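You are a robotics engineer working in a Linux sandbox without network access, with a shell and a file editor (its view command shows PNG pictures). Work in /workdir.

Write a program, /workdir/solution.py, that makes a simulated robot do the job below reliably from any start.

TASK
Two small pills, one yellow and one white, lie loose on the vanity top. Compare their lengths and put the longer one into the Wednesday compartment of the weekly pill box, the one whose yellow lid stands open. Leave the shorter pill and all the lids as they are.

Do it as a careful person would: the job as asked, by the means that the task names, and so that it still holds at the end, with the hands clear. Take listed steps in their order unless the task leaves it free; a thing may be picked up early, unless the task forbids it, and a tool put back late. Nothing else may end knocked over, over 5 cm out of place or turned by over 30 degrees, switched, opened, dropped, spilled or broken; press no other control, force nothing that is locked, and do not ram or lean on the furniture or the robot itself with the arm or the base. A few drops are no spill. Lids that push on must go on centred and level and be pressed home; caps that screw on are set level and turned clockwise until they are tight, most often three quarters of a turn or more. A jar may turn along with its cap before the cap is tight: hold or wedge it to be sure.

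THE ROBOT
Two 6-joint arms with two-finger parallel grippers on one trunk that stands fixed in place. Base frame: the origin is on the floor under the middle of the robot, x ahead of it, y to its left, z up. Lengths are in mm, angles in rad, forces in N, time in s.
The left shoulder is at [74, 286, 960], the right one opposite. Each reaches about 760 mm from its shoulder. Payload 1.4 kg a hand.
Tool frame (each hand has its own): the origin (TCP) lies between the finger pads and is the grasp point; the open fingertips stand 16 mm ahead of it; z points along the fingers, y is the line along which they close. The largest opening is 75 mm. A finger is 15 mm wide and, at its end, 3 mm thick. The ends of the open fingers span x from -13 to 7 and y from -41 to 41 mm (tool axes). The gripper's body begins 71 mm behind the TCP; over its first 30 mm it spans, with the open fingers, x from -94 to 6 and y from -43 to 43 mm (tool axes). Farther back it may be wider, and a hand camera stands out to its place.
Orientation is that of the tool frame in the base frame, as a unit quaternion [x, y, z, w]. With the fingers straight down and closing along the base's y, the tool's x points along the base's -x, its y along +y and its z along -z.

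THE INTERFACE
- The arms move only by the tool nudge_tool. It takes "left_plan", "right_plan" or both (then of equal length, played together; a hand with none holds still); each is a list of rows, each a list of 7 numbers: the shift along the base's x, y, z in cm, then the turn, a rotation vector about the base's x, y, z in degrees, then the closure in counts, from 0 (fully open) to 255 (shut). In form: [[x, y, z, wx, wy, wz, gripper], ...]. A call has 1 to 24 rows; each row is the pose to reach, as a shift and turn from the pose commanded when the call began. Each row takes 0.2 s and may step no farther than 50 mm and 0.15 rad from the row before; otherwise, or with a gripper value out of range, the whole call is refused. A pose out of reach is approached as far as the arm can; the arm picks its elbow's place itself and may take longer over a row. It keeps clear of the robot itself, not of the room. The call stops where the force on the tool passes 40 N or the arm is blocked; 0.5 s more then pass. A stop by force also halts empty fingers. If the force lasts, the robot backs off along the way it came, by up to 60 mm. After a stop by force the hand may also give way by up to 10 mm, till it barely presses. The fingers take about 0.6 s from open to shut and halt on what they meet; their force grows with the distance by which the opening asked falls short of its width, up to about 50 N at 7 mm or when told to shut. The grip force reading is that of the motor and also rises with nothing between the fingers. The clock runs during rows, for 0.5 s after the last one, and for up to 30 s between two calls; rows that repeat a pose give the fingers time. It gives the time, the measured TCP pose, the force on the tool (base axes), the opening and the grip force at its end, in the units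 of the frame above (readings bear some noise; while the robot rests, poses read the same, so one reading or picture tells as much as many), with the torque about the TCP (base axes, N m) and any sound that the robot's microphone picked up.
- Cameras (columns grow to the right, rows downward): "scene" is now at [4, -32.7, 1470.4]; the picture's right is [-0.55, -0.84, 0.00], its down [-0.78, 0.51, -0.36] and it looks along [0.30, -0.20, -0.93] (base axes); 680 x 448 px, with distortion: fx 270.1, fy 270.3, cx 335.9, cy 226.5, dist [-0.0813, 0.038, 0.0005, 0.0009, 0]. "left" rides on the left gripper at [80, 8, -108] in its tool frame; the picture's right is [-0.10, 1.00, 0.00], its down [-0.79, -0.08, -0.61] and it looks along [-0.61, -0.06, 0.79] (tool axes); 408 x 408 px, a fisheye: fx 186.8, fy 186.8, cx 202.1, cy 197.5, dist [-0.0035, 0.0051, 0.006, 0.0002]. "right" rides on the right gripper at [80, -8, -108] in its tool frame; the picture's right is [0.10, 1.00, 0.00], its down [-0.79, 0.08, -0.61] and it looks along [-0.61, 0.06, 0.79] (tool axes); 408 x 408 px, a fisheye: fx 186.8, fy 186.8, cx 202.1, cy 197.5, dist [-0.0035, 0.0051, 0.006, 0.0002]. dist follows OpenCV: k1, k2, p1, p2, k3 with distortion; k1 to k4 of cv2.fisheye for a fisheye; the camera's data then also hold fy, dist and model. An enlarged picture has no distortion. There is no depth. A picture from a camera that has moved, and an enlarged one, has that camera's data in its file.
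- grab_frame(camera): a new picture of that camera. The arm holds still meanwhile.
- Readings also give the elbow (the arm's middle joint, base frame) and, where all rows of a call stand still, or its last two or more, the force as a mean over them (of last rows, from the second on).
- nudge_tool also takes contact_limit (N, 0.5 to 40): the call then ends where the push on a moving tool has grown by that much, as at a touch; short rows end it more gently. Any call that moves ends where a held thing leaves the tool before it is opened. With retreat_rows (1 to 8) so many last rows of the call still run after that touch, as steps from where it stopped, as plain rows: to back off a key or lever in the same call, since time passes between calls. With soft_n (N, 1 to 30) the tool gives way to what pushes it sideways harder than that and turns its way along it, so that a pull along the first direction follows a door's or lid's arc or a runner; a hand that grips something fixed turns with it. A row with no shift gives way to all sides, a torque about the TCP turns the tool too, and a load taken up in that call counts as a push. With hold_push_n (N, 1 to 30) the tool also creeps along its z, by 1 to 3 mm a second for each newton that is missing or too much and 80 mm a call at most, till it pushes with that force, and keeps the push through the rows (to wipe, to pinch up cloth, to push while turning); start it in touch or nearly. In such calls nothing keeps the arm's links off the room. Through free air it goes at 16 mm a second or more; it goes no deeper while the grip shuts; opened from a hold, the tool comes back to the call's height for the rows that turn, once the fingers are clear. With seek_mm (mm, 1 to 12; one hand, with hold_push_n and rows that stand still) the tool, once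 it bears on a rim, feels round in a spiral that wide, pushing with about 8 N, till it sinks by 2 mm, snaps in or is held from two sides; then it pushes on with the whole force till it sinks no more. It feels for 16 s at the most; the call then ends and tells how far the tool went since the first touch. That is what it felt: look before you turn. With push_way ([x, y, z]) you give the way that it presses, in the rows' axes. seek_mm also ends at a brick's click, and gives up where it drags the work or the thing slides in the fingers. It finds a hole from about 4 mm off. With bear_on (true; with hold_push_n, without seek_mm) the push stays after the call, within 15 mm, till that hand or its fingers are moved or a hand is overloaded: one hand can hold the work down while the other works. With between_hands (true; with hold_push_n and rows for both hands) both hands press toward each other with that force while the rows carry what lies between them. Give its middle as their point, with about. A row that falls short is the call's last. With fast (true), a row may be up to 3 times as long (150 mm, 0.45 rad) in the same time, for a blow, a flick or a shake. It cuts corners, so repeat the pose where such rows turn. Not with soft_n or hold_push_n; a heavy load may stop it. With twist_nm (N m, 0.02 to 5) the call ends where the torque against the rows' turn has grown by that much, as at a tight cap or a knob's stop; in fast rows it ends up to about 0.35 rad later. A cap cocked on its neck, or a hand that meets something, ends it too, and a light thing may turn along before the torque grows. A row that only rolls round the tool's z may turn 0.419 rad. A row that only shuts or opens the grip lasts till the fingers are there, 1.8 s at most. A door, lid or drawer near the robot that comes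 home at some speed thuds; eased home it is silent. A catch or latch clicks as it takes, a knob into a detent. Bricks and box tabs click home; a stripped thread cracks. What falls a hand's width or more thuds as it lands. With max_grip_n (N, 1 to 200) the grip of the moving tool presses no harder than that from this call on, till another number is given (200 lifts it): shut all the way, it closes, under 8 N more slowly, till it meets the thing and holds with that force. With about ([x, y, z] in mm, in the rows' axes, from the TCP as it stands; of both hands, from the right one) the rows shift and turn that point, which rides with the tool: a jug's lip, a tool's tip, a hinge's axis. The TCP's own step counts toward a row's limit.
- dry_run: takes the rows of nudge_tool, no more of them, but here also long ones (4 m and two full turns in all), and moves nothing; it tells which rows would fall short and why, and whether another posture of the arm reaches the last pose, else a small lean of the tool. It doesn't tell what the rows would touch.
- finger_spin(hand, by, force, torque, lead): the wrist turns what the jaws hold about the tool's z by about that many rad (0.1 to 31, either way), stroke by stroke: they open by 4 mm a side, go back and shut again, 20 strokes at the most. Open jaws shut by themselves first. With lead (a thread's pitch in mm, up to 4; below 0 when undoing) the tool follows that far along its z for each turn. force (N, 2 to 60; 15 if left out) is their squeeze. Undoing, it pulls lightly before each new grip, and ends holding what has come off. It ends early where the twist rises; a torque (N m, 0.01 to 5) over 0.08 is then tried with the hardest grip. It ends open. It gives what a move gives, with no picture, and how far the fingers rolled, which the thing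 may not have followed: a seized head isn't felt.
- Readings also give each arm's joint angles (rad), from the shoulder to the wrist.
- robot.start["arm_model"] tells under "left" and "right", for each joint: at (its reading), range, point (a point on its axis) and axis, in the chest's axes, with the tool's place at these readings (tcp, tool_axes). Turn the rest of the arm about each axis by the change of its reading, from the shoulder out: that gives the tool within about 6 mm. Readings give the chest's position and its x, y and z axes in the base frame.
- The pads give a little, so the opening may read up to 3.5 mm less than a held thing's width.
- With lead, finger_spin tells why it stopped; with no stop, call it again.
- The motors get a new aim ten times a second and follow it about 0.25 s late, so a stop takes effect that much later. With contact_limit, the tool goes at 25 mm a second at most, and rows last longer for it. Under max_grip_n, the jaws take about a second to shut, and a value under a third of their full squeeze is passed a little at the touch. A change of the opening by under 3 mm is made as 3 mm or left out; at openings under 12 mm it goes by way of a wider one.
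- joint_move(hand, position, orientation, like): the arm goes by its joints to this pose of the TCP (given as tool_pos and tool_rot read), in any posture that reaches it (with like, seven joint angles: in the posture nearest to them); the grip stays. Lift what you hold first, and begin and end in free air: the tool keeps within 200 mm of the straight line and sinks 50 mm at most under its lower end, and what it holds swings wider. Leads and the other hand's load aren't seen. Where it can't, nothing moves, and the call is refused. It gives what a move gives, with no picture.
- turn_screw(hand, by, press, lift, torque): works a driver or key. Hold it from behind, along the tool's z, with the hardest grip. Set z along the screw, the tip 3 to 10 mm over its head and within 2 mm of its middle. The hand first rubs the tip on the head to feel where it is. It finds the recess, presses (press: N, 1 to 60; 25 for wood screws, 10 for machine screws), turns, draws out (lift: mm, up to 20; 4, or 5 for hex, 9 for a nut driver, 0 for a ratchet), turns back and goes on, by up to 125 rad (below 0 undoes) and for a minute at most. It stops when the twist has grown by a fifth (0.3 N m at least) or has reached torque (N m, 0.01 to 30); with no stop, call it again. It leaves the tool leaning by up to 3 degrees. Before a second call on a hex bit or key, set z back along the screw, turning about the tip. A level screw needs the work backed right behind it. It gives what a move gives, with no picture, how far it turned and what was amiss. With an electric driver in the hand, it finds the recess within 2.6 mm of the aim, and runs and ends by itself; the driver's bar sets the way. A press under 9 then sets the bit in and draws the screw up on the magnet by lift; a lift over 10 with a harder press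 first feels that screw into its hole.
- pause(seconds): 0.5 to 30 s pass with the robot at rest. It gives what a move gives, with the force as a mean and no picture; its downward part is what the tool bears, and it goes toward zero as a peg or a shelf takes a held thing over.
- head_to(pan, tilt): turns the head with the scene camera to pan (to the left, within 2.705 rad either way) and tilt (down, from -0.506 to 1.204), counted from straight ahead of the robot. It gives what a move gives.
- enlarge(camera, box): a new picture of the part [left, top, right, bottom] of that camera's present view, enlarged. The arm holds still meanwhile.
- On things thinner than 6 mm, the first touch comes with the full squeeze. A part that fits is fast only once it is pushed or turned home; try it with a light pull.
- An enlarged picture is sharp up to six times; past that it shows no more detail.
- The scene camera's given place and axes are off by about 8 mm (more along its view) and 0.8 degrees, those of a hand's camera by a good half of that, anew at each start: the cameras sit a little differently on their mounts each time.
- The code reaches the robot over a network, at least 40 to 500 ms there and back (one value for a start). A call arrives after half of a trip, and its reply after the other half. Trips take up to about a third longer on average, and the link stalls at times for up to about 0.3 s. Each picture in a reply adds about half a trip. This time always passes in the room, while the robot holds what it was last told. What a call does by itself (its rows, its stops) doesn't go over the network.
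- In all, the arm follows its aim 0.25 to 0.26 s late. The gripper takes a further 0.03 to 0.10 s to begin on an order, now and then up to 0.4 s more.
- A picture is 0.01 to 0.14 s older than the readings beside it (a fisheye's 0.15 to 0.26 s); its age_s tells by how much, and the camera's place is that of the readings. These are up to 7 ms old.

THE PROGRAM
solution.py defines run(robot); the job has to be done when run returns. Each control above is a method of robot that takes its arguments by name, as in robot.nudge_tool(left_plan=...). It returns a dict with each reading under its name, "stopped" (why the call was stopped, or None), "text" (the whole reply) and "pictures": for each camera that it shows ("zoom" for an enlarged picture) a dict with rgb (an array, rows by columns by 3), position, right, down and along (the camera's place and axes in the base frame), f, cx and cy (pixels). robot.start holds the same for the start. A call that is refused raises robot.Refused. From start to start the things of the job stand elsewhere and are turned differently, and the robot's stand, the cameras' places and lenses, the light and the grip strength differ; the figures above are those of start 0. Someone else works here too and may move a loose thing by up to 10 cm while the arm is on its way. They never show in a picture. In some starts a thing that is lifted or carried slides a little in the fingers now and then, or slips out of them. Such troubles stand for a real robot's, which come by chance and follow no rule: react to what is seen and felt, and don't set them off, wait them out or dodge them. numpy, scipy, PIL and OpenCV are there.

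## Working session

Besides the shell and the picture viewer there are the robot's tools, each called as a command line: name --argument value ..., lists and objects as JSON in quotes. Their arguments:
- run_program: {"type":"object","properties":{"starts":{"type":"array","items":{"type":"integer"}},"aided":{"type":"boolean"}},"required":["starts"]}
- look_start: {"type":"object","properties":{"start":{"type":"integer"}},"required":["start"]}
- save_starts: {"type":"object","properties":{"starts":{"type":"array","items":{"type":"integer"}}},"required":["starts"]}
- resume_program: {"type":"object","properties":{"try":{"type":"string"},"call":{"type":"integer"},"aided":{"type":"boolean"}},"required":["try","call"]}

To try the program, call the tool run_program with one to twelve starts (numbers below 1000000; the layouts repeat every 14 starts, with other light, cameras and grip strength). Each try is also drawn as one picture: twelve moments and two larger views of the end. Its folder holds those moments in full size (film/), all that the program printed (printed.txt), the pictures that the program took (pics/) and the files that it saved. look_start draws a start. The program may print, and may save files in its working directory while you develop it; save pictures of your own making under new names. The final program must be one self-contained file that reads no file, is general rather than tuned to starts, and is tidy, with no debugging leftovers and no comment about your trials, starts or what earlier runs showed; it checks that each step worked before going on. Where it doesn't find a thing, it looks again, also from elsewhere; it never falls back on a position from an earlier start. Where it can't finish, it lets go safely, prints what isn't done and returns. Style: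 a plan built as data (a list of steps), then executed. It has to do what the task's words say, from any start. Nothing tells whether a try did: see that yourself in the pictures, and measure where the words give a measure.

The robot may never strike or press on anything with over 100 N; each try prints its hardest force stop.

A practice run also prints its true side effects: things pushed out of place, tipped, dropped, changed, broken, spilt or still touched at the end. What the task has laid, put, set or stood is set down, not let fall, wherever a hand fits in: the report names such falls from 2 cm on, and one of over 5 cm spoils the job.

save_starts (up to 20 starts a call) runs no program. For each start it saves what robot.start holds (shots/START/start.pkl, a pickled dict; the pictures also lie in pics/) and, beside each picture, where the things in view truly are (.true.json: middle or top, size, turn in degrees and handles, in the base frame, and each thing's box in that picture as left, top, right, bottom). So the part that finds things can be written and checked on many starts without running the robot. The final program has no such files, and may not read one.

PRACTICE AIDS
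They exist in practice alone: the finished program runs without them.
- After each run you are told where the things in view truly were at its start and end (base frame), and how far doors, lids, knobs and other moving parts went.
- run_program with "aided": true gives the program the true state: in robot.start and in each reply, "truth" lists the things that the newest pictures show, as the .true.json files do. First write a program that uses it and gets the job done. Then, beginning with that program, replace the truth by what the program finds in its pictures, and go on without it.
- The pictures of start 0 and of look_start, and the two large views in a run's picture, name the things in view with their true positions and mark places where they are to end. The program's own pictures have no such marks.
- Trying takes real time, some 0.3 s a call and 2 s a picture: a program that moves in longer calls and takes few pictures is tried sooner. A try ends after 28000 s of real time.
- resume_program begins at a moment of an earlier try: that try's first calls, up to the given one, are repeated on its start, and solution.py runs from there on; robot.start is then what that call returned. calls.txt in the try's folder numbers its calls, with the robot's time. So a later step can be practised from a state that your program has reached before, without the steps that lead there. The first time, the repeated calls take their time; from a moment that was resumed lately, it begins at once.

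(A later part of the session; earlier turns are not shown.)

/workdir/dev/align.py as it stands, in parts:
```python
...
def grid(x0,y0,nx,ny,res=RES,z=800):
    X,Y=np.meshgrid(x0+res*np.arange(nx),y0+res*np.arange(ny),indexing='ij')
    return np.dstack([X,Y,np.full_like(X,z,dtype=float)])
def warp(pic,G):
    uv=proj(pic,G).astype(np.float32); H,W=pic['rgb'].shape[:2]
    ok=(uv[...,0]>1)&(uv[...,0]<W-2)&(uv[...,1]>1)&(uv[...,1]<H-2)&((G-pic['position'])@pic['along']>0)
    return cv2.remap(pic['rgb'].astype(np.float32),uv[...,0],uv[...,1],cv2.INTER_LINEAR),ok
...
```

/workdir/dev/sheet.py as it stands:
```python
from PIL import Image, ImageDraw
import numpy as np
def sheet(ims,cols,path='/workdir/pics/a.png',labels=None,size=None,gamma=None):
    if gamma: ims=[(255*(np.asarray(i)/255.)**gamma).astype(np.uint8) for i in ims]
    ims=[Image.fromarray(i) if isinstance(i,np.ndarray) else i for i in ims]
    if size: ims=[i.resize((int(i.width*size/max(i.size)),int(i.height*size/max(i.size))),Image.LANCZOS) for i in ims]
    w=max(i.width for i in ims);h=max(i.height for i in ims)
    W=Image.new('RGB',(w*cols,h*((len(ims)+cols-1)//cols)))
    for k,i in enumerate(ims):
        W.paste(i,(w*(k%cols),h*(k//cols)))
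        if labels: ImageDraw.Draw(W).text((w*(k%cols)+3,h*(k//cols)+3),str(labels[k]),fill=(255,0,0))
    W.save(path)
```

run_program --starts '[14,15,16,17,18,19,20]' --aided true

```text
start 14: the program ran to its end; ended at 6 s after 9 calls; force stops 0; side effects: none; picture: runs/013_start14/film.png
truly, at the start (base frame, mm): Wednesday well top [461.0, -40.0, 802.0], turned -46.0 degrees; Monday lid middle [424.0, -4.0, 824.0], turned to -0.0 degrees (shut 0.0, open 125.0); Tuesday lid middle [442.0, -22.0, 824.0], turned to -0.0 degrees (shut 0.0, open 125.0); Wednesday lid middle [485.0, -18.0, 842.0], turned to 120.0 degrees (shut 0.0, open 125.0); Friday lid middle [497.0, -78.0, 824.0], turned to -0.0 degrees (shut 0.0, open 125.0); Thursday lid middle [479.0, -60.0, 824.0], turned to -0.0 degrees (shut 0.0, open 125.0); Saturday lid middle [515.0, -97.0, 824.0], turned to -0.0 degrees (shut 0.0, open 125.0); Sunday lid middle [533.0, -116.0, 824.0], turned to -0.0 degrees (shut 0.0, open 125.0); pill box middle [479.0, -59.0, 811.0], turned -46.0 degrees; nail brush middle [672.0, -361.0, 817.0], turned -86.0 degrees; sponge middle [688.0, -111.0, 816.0]; toothbrush middle [730.0, -239.0, 808.0], turned -12.0 degrees; toothbrush middle [728.0, -279.0, 808.0], turned 1.0 degrees
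truly, at the end (base frame, mm): Wednesday well top [461.0, -40.0, 802.0], turned -46.0 degrees; vitamin tablet middle [464.0, -177.0, 802.0], turned -94.0 degrees
truly, parts that move: Monday lid turns from 0 (shut) to 125 (open) degrees: -0 at the start, -0 to -0 on the way, -0 at the end; Tuesday lid turns from 0 (shut) to 125 (open) degrees: -0 at the start, -0 to -0 on the way, -0 at the end; Wednesday lid turns from 0 (shut) to 125 (open) degrees: 120 at the start, 120 to 120 on the way, 120 at the end; Friday lid turns from 0 (shut) to 125 (open) degrees: -0 at the start, -0 to -0 on the way, -0 at the end; Thursday lid turns from 0 (shut) to 125 (open) degrees: -0 at the start, -0 to -0 on the way, -0 at the end; Saturday lid turns from 0 (shut) to 125 (open) degrees: -0 at the start, -0 to -0 on the way, -0 at the end; Sunday lid turns from 0 (shut) to 125 (open) degrees: -0 at the start, -0 to -0 on the way, -0 at the end

start 15: the program ran to its end; ended at 7 s after 9 calls; force stops 0; side effects: none; picture: runs/013_start15/film.png
truly, at the start (base frame, mm): Wednesday well top [438.0, -4.0, 802.0], turned 33.0 degrees; Wednesday lid middle [420.0, 24.0, 842.0], turned to 120.0 degrees (shut 0.0, open 125.0); Monday lid middle [395.0, -33.0, 824.0], turned to -0.0 degrees (shut 0.0, open 125.0); Tuesday lid middle [417.0, -19.0, 824.0], turned to -0.0 degrees (shut 0.0, open 125.0); Thursday lid middle [460.0, 10.0, 824.0], turned to -0.0 degrees (shut 0.0, open 125.0); pill box middle [460.0, 10.0, 811.0], turned 33.0 degrees; Friday lid middle [482.0, 24.0, 824.0], turned to -0.0 degrees (shut 0.0, open 125.0); Saturday lid middle [504.0, 38.0, 824.0], turned to -0.0 degrees (shut 0.0, open 125.0); Sunday lid middle [526.0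, 52.0, 824.0], turned to -0.0 degrees (shut 0.0, open 125.0); sponge middle [670.0, 13.0, 816.0]
truly, at the end (base frame, mm): Wednesday well top [438.0, -4.0, 802.0], turned 33.0 degrees; Wednesday lid middle [420.0, 24.0, 842.0], turned to 120.0 degrees (shut 0.0, open 125.0)
truly, parts that move: Wednesday lid turns from 0 (shut) to 125 (open) degrees: 120 at the start, 120 to 120 on the way, 120 at the end; Monday lid turns from 0 (shut) to 125 (open) degrees: -0 at the start, -0 to -0 on the way, -0 at the end; Tuesday lid turns from 0 (shut) to 125 (open) degrees: -0 at the start, -0 to -0 on the way, -0 at the end; Thursday lid turns from 0 (shut) to 125 (open) degrees: -0 at the start, -0 to -0 on the way, -0 at the end; Friday lid turns from 0 (shut) to 125 (open) degrees: -0 at the start, -0 to -0 on the way, -0 at the end; Saturday lid turns from 0 (shut) to 125 (open) degrees: -0 at the start, -0 to -0 on the way, -0 at the end; Sunday lid turns from 0 (shut) to 125 (open) degrees: -0 at the start, -0 to -0 on the way, -0 at the end

start 16: the program ran to its end; ended at 7 s after 9 calls; force stops 0; side effects: none; picture: runs/013_start16/film.png
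truly, at the start (base frame, mm): Wednesday well top [441.0, -31.0, 802.0], turned 0.0 degrees; Monday lid middle [389.0, -32.0, 824.0], turned to -0.0 degrees (shut 0.0, open 125.0); Wednesday lid middle [441.0, 2.0, 842.0], turned to 120.0 degrees (shut 0.0, open 125.0); Tuesday lid middle [415.0, -32.0, 824.0], turned to -0.0 degrees (shut 0.0, open 125.0); Thursday lid middle [467.0, -31.0, 824.0], turned to -0.0 degrees (shut 0.0, open 125.0); pill box middle [467.0, -30.0, 811.0], turned 0.0 degrees; Friday lid middle [493.0, -31.0, 824.0], turned to -0.0 degrees (shut 0.0, open 125.0); Saturday lid middle [519.0, -31.0, 824.0], turned to -0.0 degrees (shut 0.0, open 125.0); Sunday lid middle [545.0, -31.0, 824.0], turned to -0.0 degrees (shut 0.0, open 125.0); nail brush middle [617.0, -303.0, 817.0], turned -86.0 degrees; sponge middle [636.0, -53.0, 816.0]; toothbrush middle [673.0, -222.0, 808.0], turned 1.0 degrees; toothbrush middle [676.0, -182.0, 808.0], turned -12.0 degrees
truly, at the end (base frame, mm): Wednesday well top [441.0, -31.0, 802.0], turned 0.0 degrees; nail brush middle [617.0, -303.0, 817.0], turned -86.0 degrees; dental drawer middle [509.0, -385.0, 650.0], slid to 0.0 (shut 0.0, open 380.0)
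truly, parts that move: Monday lid turns from 0 (shut) to 125 (open) degrees: -0 at the start, -0 to -0 on the way, -0 at the end; Wednesday lid turns from 0 (shut) to 125 (open) degrees: 120 at the start, 120 to 120 on the way, 120 at the end; Tuesday lid turns from 0 (shut) to 125 (open) degrees: -0 at the start, -0 to -0 on the way, -0 at the end; Thursday lid turns from 0 (shut) to 125 (open) degrees: -0 at the start, -0 to -0 on the way, -0 at the end; Friday lid turns from 0 (shut) to 125 (open) degrees: -0 at the start, -0 to -0 on the way, -0 at the end; Saturday lid turns from 0 (shut) to 125 (open) degrees: -0 at the start, -0 to -0 on the way, -0 at the end; Sunday lid turns from 0 (shut) to 125 (open) degrees: -0 at the start, -0 to -0 on the way, -0 at the end; dental drawer slides from 0 (shut) to 380 (open) mm: 0 at the start, 0 to 0 on the way, 0 at the end

start 17: the program ran to its end; ended at 9 s after 9 calls; force stops 0; side effects: none; picture: runs/013_start17/film.png
truly, at the start (base frame, mm): fish oil capsule middle [464.0, -136.0, 803.0], turned 57.0 degrees; Wednesday well top [536.0, -164.0, 802.0], turned -99.0 degrees; Sunday lid middle [520.0, -266.0, 824.0], turned to -0.0 degrees (shut 0.0, open 125.0); Saturday lid middle [524.0, -241.0, 824.0], turned to -0.0 degrees (shut 0.0, open 125.0); Friday lid middle [527.0, -215.0, 824.0], turned to -0.0 degrees (shut 0.0, open 125.0); Thursday lid middle [531.0, -189.0, 824.0], turned to -0.0 degrees (shut 0.0, open 125.0); pill box middle [532.0, -189.0, 811.0], turned -99.0 degrees; Tuesday lid middle [539.0, -138.0, 824.0], turned to -0.0 degrees (shut 0.0, open 125.0); Wednesday lid middle [568.0, -168.0, 842.0], turned to 120.0 degrees (shut 0.0, open 125.0); Monday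 lid middle [543.0, -112.0, 824.0], turned to -0.0 degrees (shut 0.0, open 125.0); nail brush middle [678.0, -303.0, 817.0], turned -85.0 degrees
truly, at the end (base frame, mm): Wednesday well top [536.0, -164.0, 802.0], turned -99.0 degrees; Sunday lid middle [520.0, -266.0, 824.0], turned to -0.0 degrees (shut 0.0, open 125.0); Saturday lid middle [524.0, -241.0, 824.0], turned to -0.0 degrees (shut 0.0, open 125.0); Friday lid middle [527.0, -215.0, 824.0], turned to -0.0 degrees (shut 0.0, open 125.0); Thursday lid middle [531.0, -189.0, 824.0], turned to -0.0 degrees (shut 0.0, open 125.0); pill box middle [532.0, -189.0, 811.0], turned -99.0 degrees; Wednesday lid middle [568.0, -168.0, 842.0], turned to 120.0 degrees (shut 0.0, open 125.0); Tuesday lid middle [539.0, -138.0, 824.0], turned to -0.0 degrees (shut 0.0, open 125.0)
truly, parts that move: Sunday lid turns from 0 (shut) to 125 (open) degrees: -0 at the start, -0 to -0 on the way, -0 at the end; Saturday lid turns from 0 (shut) to 125 (open) degrees: -0 at the start, -0 to -0 on the way, -0 at the end; Friday lid turns from 0 (shut) to 125 (open) degrees: -0 at the start, -0 to -0 on the way, -0 at the end; Thursday lid turns from 0 (shut) to 125 (open) degrees: -0 at the start, -0 to -0 on the way, -0 at the end; Tuesday lid turns from 0 (shut) to 125 (open) degrees: -0 at the start, -0 to -0 on the way, -0 at the end; Wednesday lid turns from 0 (shut) to 125 (open) degrees: 120 at the start, 120 to 120 on the way, 120 at the end; Monday lid turns from 0 (shut) to 125 (open) degrees: -0 at the start, -0 to -0 on the way, -0 at the end

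start 18: the program ran to its end; ended at 10 s after 9 calls; force stops 0; side effects: none; picture: runs/013_start18/film.png
truly, at the start (base frame, mm): Wednesday well top [450.0, -106.0, 802.0], turned 78.0 degrees; Wednesday lid middle [418.0, -99.0, 842.0], turned to 120.0 degrees (shut 0.0, open 125.0); Sunday lid middle [473.0, -5.0, 824.0], turned to -0.0 degrees (shut 0.0, open 125.0); Saturday lid middle [467.0, -30.0, 824.0], turned to -0.0 degrees (shut 0.0, open 125.0); Friday lid middle [462.0, -56.0, 824.0], turned to -0.0 degrees (shut 0.0, open 125.0); Thursday lid middle [456.0, -81.0, 824.0], turned to -0.0 degrees (shut 0.0, open 125.0); Monday lid middle [440.0, -157.0, 824.0], turned to -0.0 degrees (shut 0.0, open 125.0); pill box middle [455.0, -81.0, 811.0], turned 78.0 degrees; Tuesday lid middle [445.0, -132.0, 824.0], turned to -0.0 degrees (shut 0.0, open 125.0); nail brush middle [581.0, -380.0, 817.0], turned -89.0 degrees; toothbrush middle [641.0, -302.0, 808.0], turned -2.0 degrees; toothbrush middle [645.0, -262.0, 808.0], turned -15.0 degrees; dental drawer middle [469.0, -458.0, 650.0], slid to 0.0 (shut 0.0, open 380.0); sponge middle [610.0, -132.0, 816.0]; comb middle [609.0, -570.0, 802.0], turned -4.0 degrees; hairbrush middle [637.0, -502.0, 820.0], turned -9.0 degrees
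truly, at the end (base frame, mm): Wednesday well top [450.0, -106.0, 802.0], turned 78.0 degrees; Monday lid middle [440.0, -157.0, 824.0], turned to -0.0 degrees (shut 0.0, open 125.0); Tuesday lid middle [445.0, -132.0, 824.0], turned to -0.0 degrees (shut 0.0, open 125.0); nail brush middle [581.0, -380.0, 817.0], turned -89.0 degrees; Wednesday lid middle [418.0, -99.0, 842.0], turned to 120.0 degrees (shut 0.0, open 125.0); dental drawer middle [469.0, -458.0, 650.0], slid to 0.0 (shut 0.0, open 380.0); Thursday lid middle [456.0, -81.0, 824.0], turned to -0.0 degrees (shut 0.0, open 125.0); pill box middle [455.0, -81.0, 811.0], turned 78.0 degrees
truly, parts that move: Wednesday lid turns from 0 (shut) to 125 (open) degrees: 120 at the start, 120 to 120 on the way, 120 at the end; Sunday lid turns from 0 (shut) to 125 (open) degrees: -0 at the start, -0 to -0 on the way, -0 at the end; Saturday lid turns from 0 (shut) to 125 (open) degrees: -0 at the start, -0 to -0 on the way, -0 at the end; Friday lid turns from 0 (shut) to 125 (open) degrees: -0 at the start, -0 to -0 on the way, -0 at the end; Thursday lid turns from 0 (shut) to 125 (open) degrees: -0 at the start, -0 to -0 on the way, -0 at the end; Monday lid turns from 0 (shut) to 125 (open) degrees: -0 at the start, -0 to -0 on the way, -0 at the end; Tuesday lid turns from 0 (shut) to 125 (open) degrees: -0 at the start, -0 to -0 on the way, -0 at the end; dental drawer slides from 0 (shut) to 380 (open) mm: 0 at the start, 0 to 0 on the way, 0 at the end

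start 19: the program ran to its end; ended at 7 s after 9 calls; force stops 0; side effects: none; picture: runs/013_start19/film.png
truly, at the start (base frame, mm): Wednesday well top [490.0, -5.0, 802.0], turned 1.0 degrees; Monday lid middle [438.0, -7.0, 824.0], turned to -0.0 degrees (shut 0.0, open 125.0); Tuesday lid middle [464.0, -6.0, 824.0], turned to -0.0 degrees (shut 0.0, open 125.0); Wednesday lid middle [489.0, 28.0, 842.0], turned to 120.0 degrees (shut 0.0, open 125.0); Thursday lid middle [516.0, -5.0, 824.0], turned to -0.0 degrees (shut 0.0, open 125.0); pill box middle [516.0, -4.0, 811.0], turned 1.0 degrees; Friday lid middle [542.0, -4.0, 824.0], turned to -0.0 degrees (shut 0.0, open 125.0); Saturday lid middle [568.0, -4.0, 824.0], turned to -0.0 degrees (shut 0.0, open 125.0); Sunday lid middle [594.0, -3.0, 824.0], turned to -0.0 degrees (shut 0.0, open 125.0)
truly, at the end (base frame, mm): Wednesday well top [490.0, -5.0, 802.0], turned 1.0 degrees
truly, parts that move: Monday lid turns from 0 (shut) to 125 (open) degrees: -0 at the start, -0 to -0 on the way, -0 at the end; Tuesday lid turns from 0 (shut) to 125 (open) degrees: -0 at the start, -0 to -0 on the way, -0 at the end; Wednesday lid turns from 0 (shut) to 125 (open) degrees: 120 at the start, 120 to 120 on the way, 120 at the end; Thursday lid turns from 0 (shut) to 125 (open) degrees: -0 at the start, -0 to -0 on the way, -0 at the end; Friday lid turns from 0 (shut) to 125 (open) degrees: -0 at the start, -0 to -0 on the way, -0 at the end; Saturday lid turns from 0 (shut) to 125 (open) degrees: -0 at the start, -0 to -0 on the way, -0 at the end; Sunday lid turns from 0 (shut) to 125 (open) degrees: -0 at the start, -0 to -0 on the way, -0 at the end

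start 20: the program ran to its end; ended at 6 s after 9 calls; force stops 0; side effects: none; picture: runs/013_start20/film.png
truly, at the start (base frame, mm): Wednesday well top [473.0, -1.0, 802.0], turned 73.0 degrees; Wednesday lid middle [442.0, 8.0, 842.0], turned to 120.0 degrees (shut 0.0, open 125.0); Thursday lid middle [482.0, 23.0, 824.0], turned to -0.0 degrees (shut 0.0, open 125.0); Friday lid middle [490.0, 48.0, 824.0], turned to -0.0 degrees (shut 0.0, open 125.0); Tuesday lid middle [467.0, -26.0, 824.0], turned to -0.0 degrees (shut 0.0, open 125.0); Saturday lid middle [497.0, 73.0, 824.0], turned to -0.0 degrees (shut 0.0, open 125.0); Monday lid middle [459.0, -51.0, 824.0], turned to -0.0 degrees (shut 0.0, open 125.0); pill box middle [481.0, 23.0, 811.0], turned 73.0 degrees; Sunday lid middle [505.0, 98.0, 824.0], turned to -0.0 degrees (shut 0.0, open 125.0); nail brush middle [623.0, -284.0, 817.0], turned -81.0 degrees; toothbrush middle [671.0, -198.0, 808.0], turned 6.0 degrees; toothbrush middle [670.0, -158.0, 808.0], turned -7.0 degrees; sponge middle [617.0, -34.0, 816.0]; grooming drawer middle [511.0, 113.0, 650.0], slid to 0.0 (shut 0.0, open 380.0); dental drawer middle [524.0, -377.0, 650.0], slid to 0.0 (shut 0.0, open 380.0)
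truly, at the end (base frame, mm): Wednesday well top [473.0, -1.0, 802.0], turned 73.0 degrees; Sunday lid middle [505.0, 98.0, 824.0], turned to -0.0 degrees (shut 0.0, open 125.0)
truly, parts that move: Wednesday lid turns from 0 (shut) to 125 (open) degrees: 120 at the start, 120 to 120 on the way, 120 at the end; Thursday lid turns from 0 (shut) to 125 (open) degrees: -0 at the start, -0 to -0 on the way, -0 at the end; Friday lid turns from 0 (shut) to 125 (open) degrees: -0 at the start, -0 to -0 on the way, -0 at the end; Tuesday lid turns from 0 (shut) to 125 (open) degrees: -0 at the start, -0 to -0 on the way, -0 at the end; Saturday lid turns from 0 (shut) to 125 (open) degrees: -0 at the start, -0 to -0 on the way, -0 at the end; Monday lid turns from 0 (shut) to 125 (open) degrees: -0 at the start, -0 to -0 on the way, -0 at the end; Sunday lid turns from 0 (shut) to 125 (open) degrees: -0 at the start, -0 to -0 on the way, -0 at the end; grooming drawer slides from 0 (shut) to 380 (open) mm: 0 at the start, 0 to 0 on the way, 0 at the end
```

```bash
cd /workdir; cat > /tmp/a.py <<'E'
import sys; sys.path.insert(0,'dev')
from align import *
from sheet import *
ims=[];ims2=[]
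CAP={0:(366,-163),1:(416,-119),2:(403,-159),3:(464,-136),4:(378,-198),5:(585,-71),6:(434,-161)}
for s in range(14,21):
    log=pickle.load(open(f'runs/013_start{s}/log.pkl','rb'))
    tiles=[r['pictures']['zoom'] for t,r in log if t=='tile']
    G=grid(230,-420,540,840,1.0); acc=np.zeros(G.shape,np.float32); w=np.zeros(G.shape[:2])
    for t in tiles:
        im,ok=warp(t,G); acc+=im*ok[...,None]; w+=ok
    rgb=acc/np.maximum(w,1)[...,None]
    ims.append(rgb.astype(np.uint8)[::-1,::-1].copy())
    c=CAP[s-14]
    G=grid(c[0]-40,c[1]-40,320,320,0.25); acc=np.zeros(G.shape,np.float32); w=np.zeros(G.shape[:2])
    for t in tiles:
        im,ok=warp(t,G); acc+=im*ok[...,None]; w+=ok
    rgb=acc/np.maximum(w,1)[...,None]
    ims2.append(rgb.astype(np.uint8)[::-1,::-1].copy())
sheet(ims,3,size=640)
sheet(ims2,4,path='pics/b.png')
E
python /tmp/a.py
```

```text
(no output)
```

View /workdir/pics/a.png

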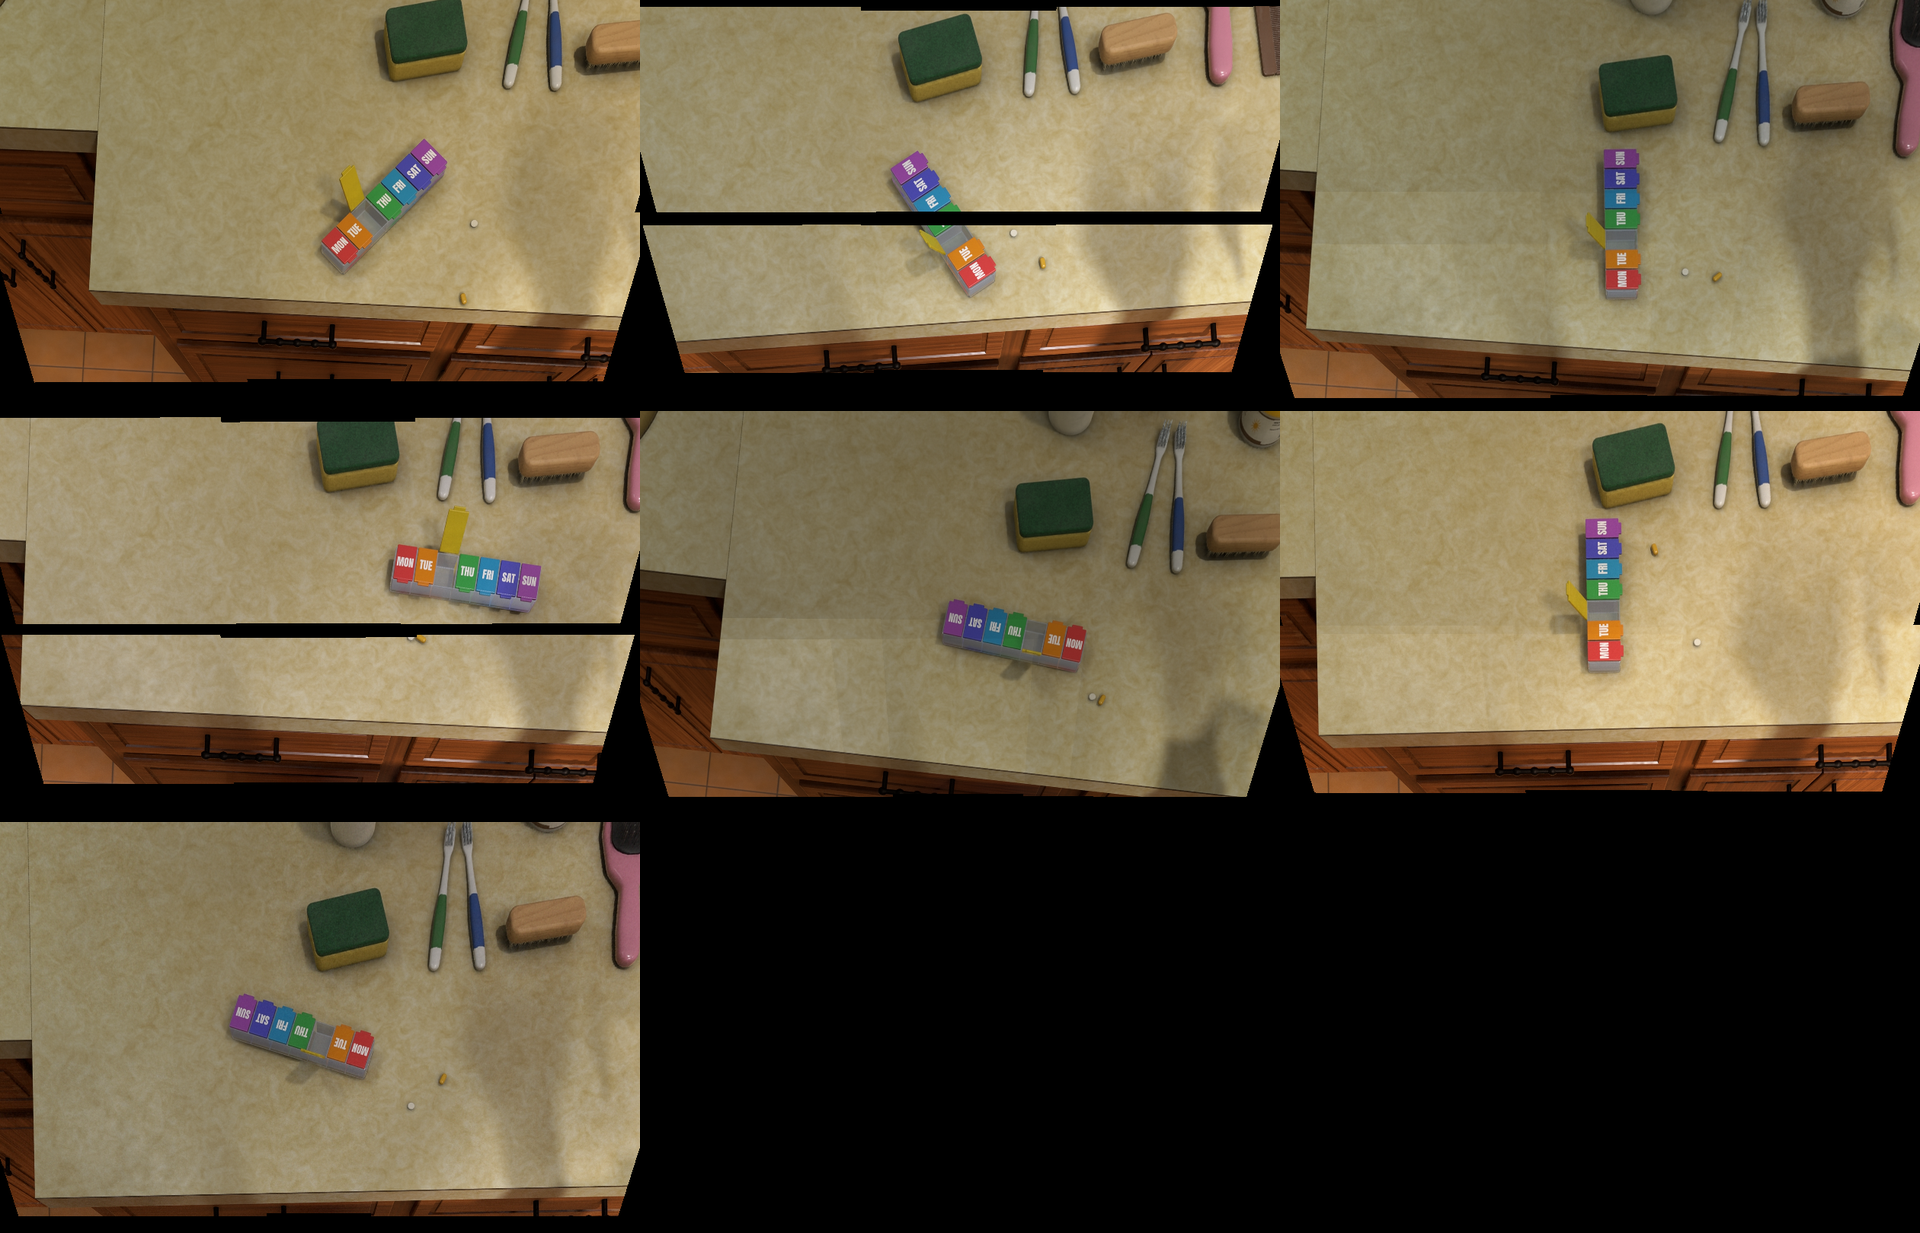

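View /workdir/pics/b.png

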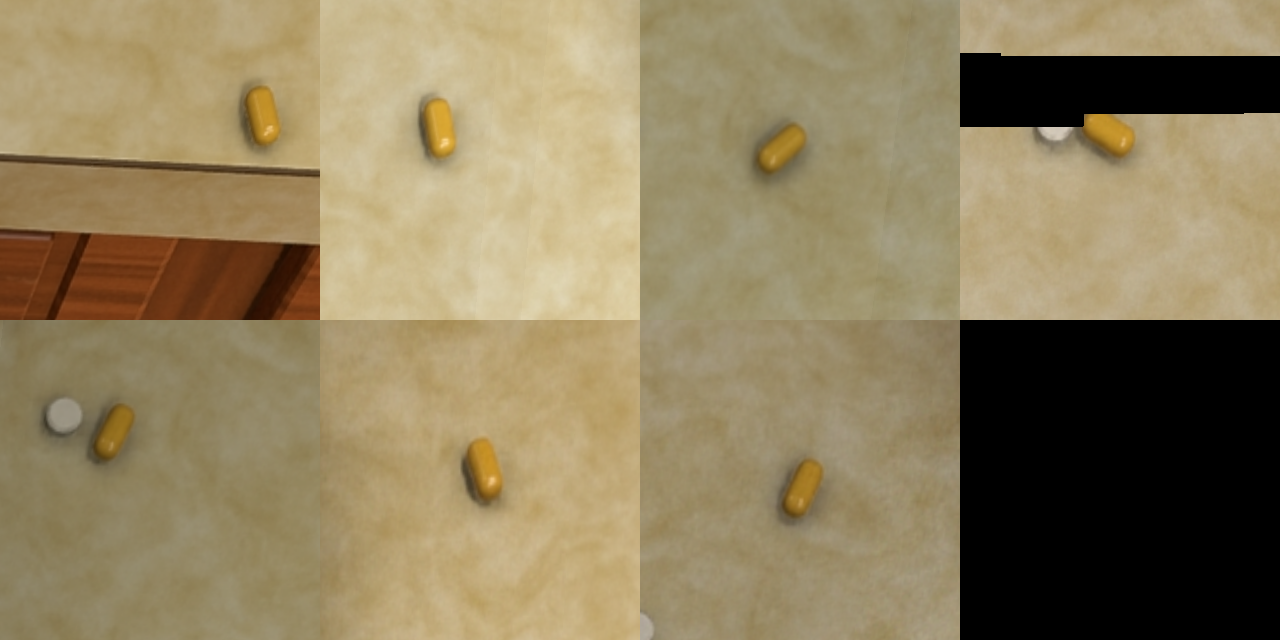

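```bash
cd /workdir; cat > /tmp/a.py <<'E'
import sys; sys.path.insert(0,'dev')
from align import *
from sheet import *
import glob
np.set_printoptions(linewidth=200,suppress=True,precision=2)
for s in range(14):
    st=pickle.load(open(f'shots/{s}/start.pkl','rb'))
    print(s,[(k,p['rgb'].shape[:2],p['f'],p['cx'],p['cy']) for k,p in st['pictures'].items()])
log=pickle.load(open('runs/009_start2/log.pkl','rb'))
ims=[];lab=[]
for i in (11,12,14,16,17,19,23,29,35,45,61,81):
    p=log[i][1]['pictures']['zoom']; ims.append(p['rgb']); lab.append(f"{i} {log[i][0]} f{p['f']}")
ims.append(log[10][1]['pictures']['right']['rgb']);lab.append('raw')
sheet(ims,5,labels=lab,size=380)
E
python /tmp/a.py
```

```text
0 [('scene', (448, 680), 270.1, 335.9, 226.5), ('right', (408, 408), 186.8, 202.1, 197.5), ('left', (408, 408), 186.8, 202.1, 197.5)]
1 [('scene', (448, 680), 361.8, 335.9, 226.5), ('right', (408, 408), 186.8, 202.1, 197.5), ('left', (408, 408), 186.8, 202.1, 197.5)]
2 [('scene', (448, 680), 336.7, 335.9, 226.5), ('right', (408, 408), 186.8, 202.1, 197.5), ('left', (408, 408), 186.8, 202.1, 197.5)]
3 [('scene', (448, 680), 323.3, 335.9, 226.5), ('right', (408, 408), 186.8, 202.1, 197.5), ('left', (408, 408), 186.8, 202.1, 197.5)]
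4 [('scene', (448, 680), 281.8, 335.9, 226.5), ('right', (408, 408), 186.8, 202.1, 197.5), ('left', (408, 408), 186.8, 202.1, 197.5)]
5 [('scene', (448, 680), 351.3, 335.9, 226.5), ('right', (408, 408), 186.8, 202.1, 197.5), ('left', (408, 408), 186.8, 202.1, 197.5)]
6 [('scene', (448, 680), 339.5, 335.9, 226.5), ('right', (408, 408), 186.8, 202.1, 197.5), ('left', (408, 408), 186.8, 202.1, 197.5)]
7 [('scene', (448, 680), 316.8, 335.9, 226.5), ('right', (408, 408), 186.8, 202.1, 197.5), ('left', (408, 408), 186.8, 202.1, 197.5)]
8 [('scene', (448, 680), 372.3, 335.9, 226.5), ('right', (408, 408), 186.8, 202.1, 197.5), ('left', (408, 408), 186.8, 202.1, 197.5)]
9 [('scene', (448, 680), 285.3, 335.9, 226.5), ('right', (408, 408), 186.8, 202.1, 197.5), ('left', (408, 408), 186.8, 202.1, 197.5)]
10 [('scene', (448, 680), 282.4, 335.9, 226.5), ('right', (408, 408), 186.8, 202.1, 197.5), ('left', (408, 408), 186.8, 202.1, 197.5)]
11 [('scene', (448, 680), 318.9, 335.9, 226.5), ('right', (408, 408), 186.8, 202.1, 197.5), ('left', (408, 408), 186.8, 202.1, 197.5)]
12 [('scene', (448, 680), 274.7, 335.9, 226.5), ('right', (408, 408), 186.8, 202.1, 197.5), ('left', (408, 408), 186.8, 202.1, 197.5)]
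13 [('scene', (448, 680), 287.0, 335.9, 226.5), ('right', (408, 408), 186.8, 202.1, 197.5), ('left', (408, 408), 186.8, 202.1, 197.5)]
```

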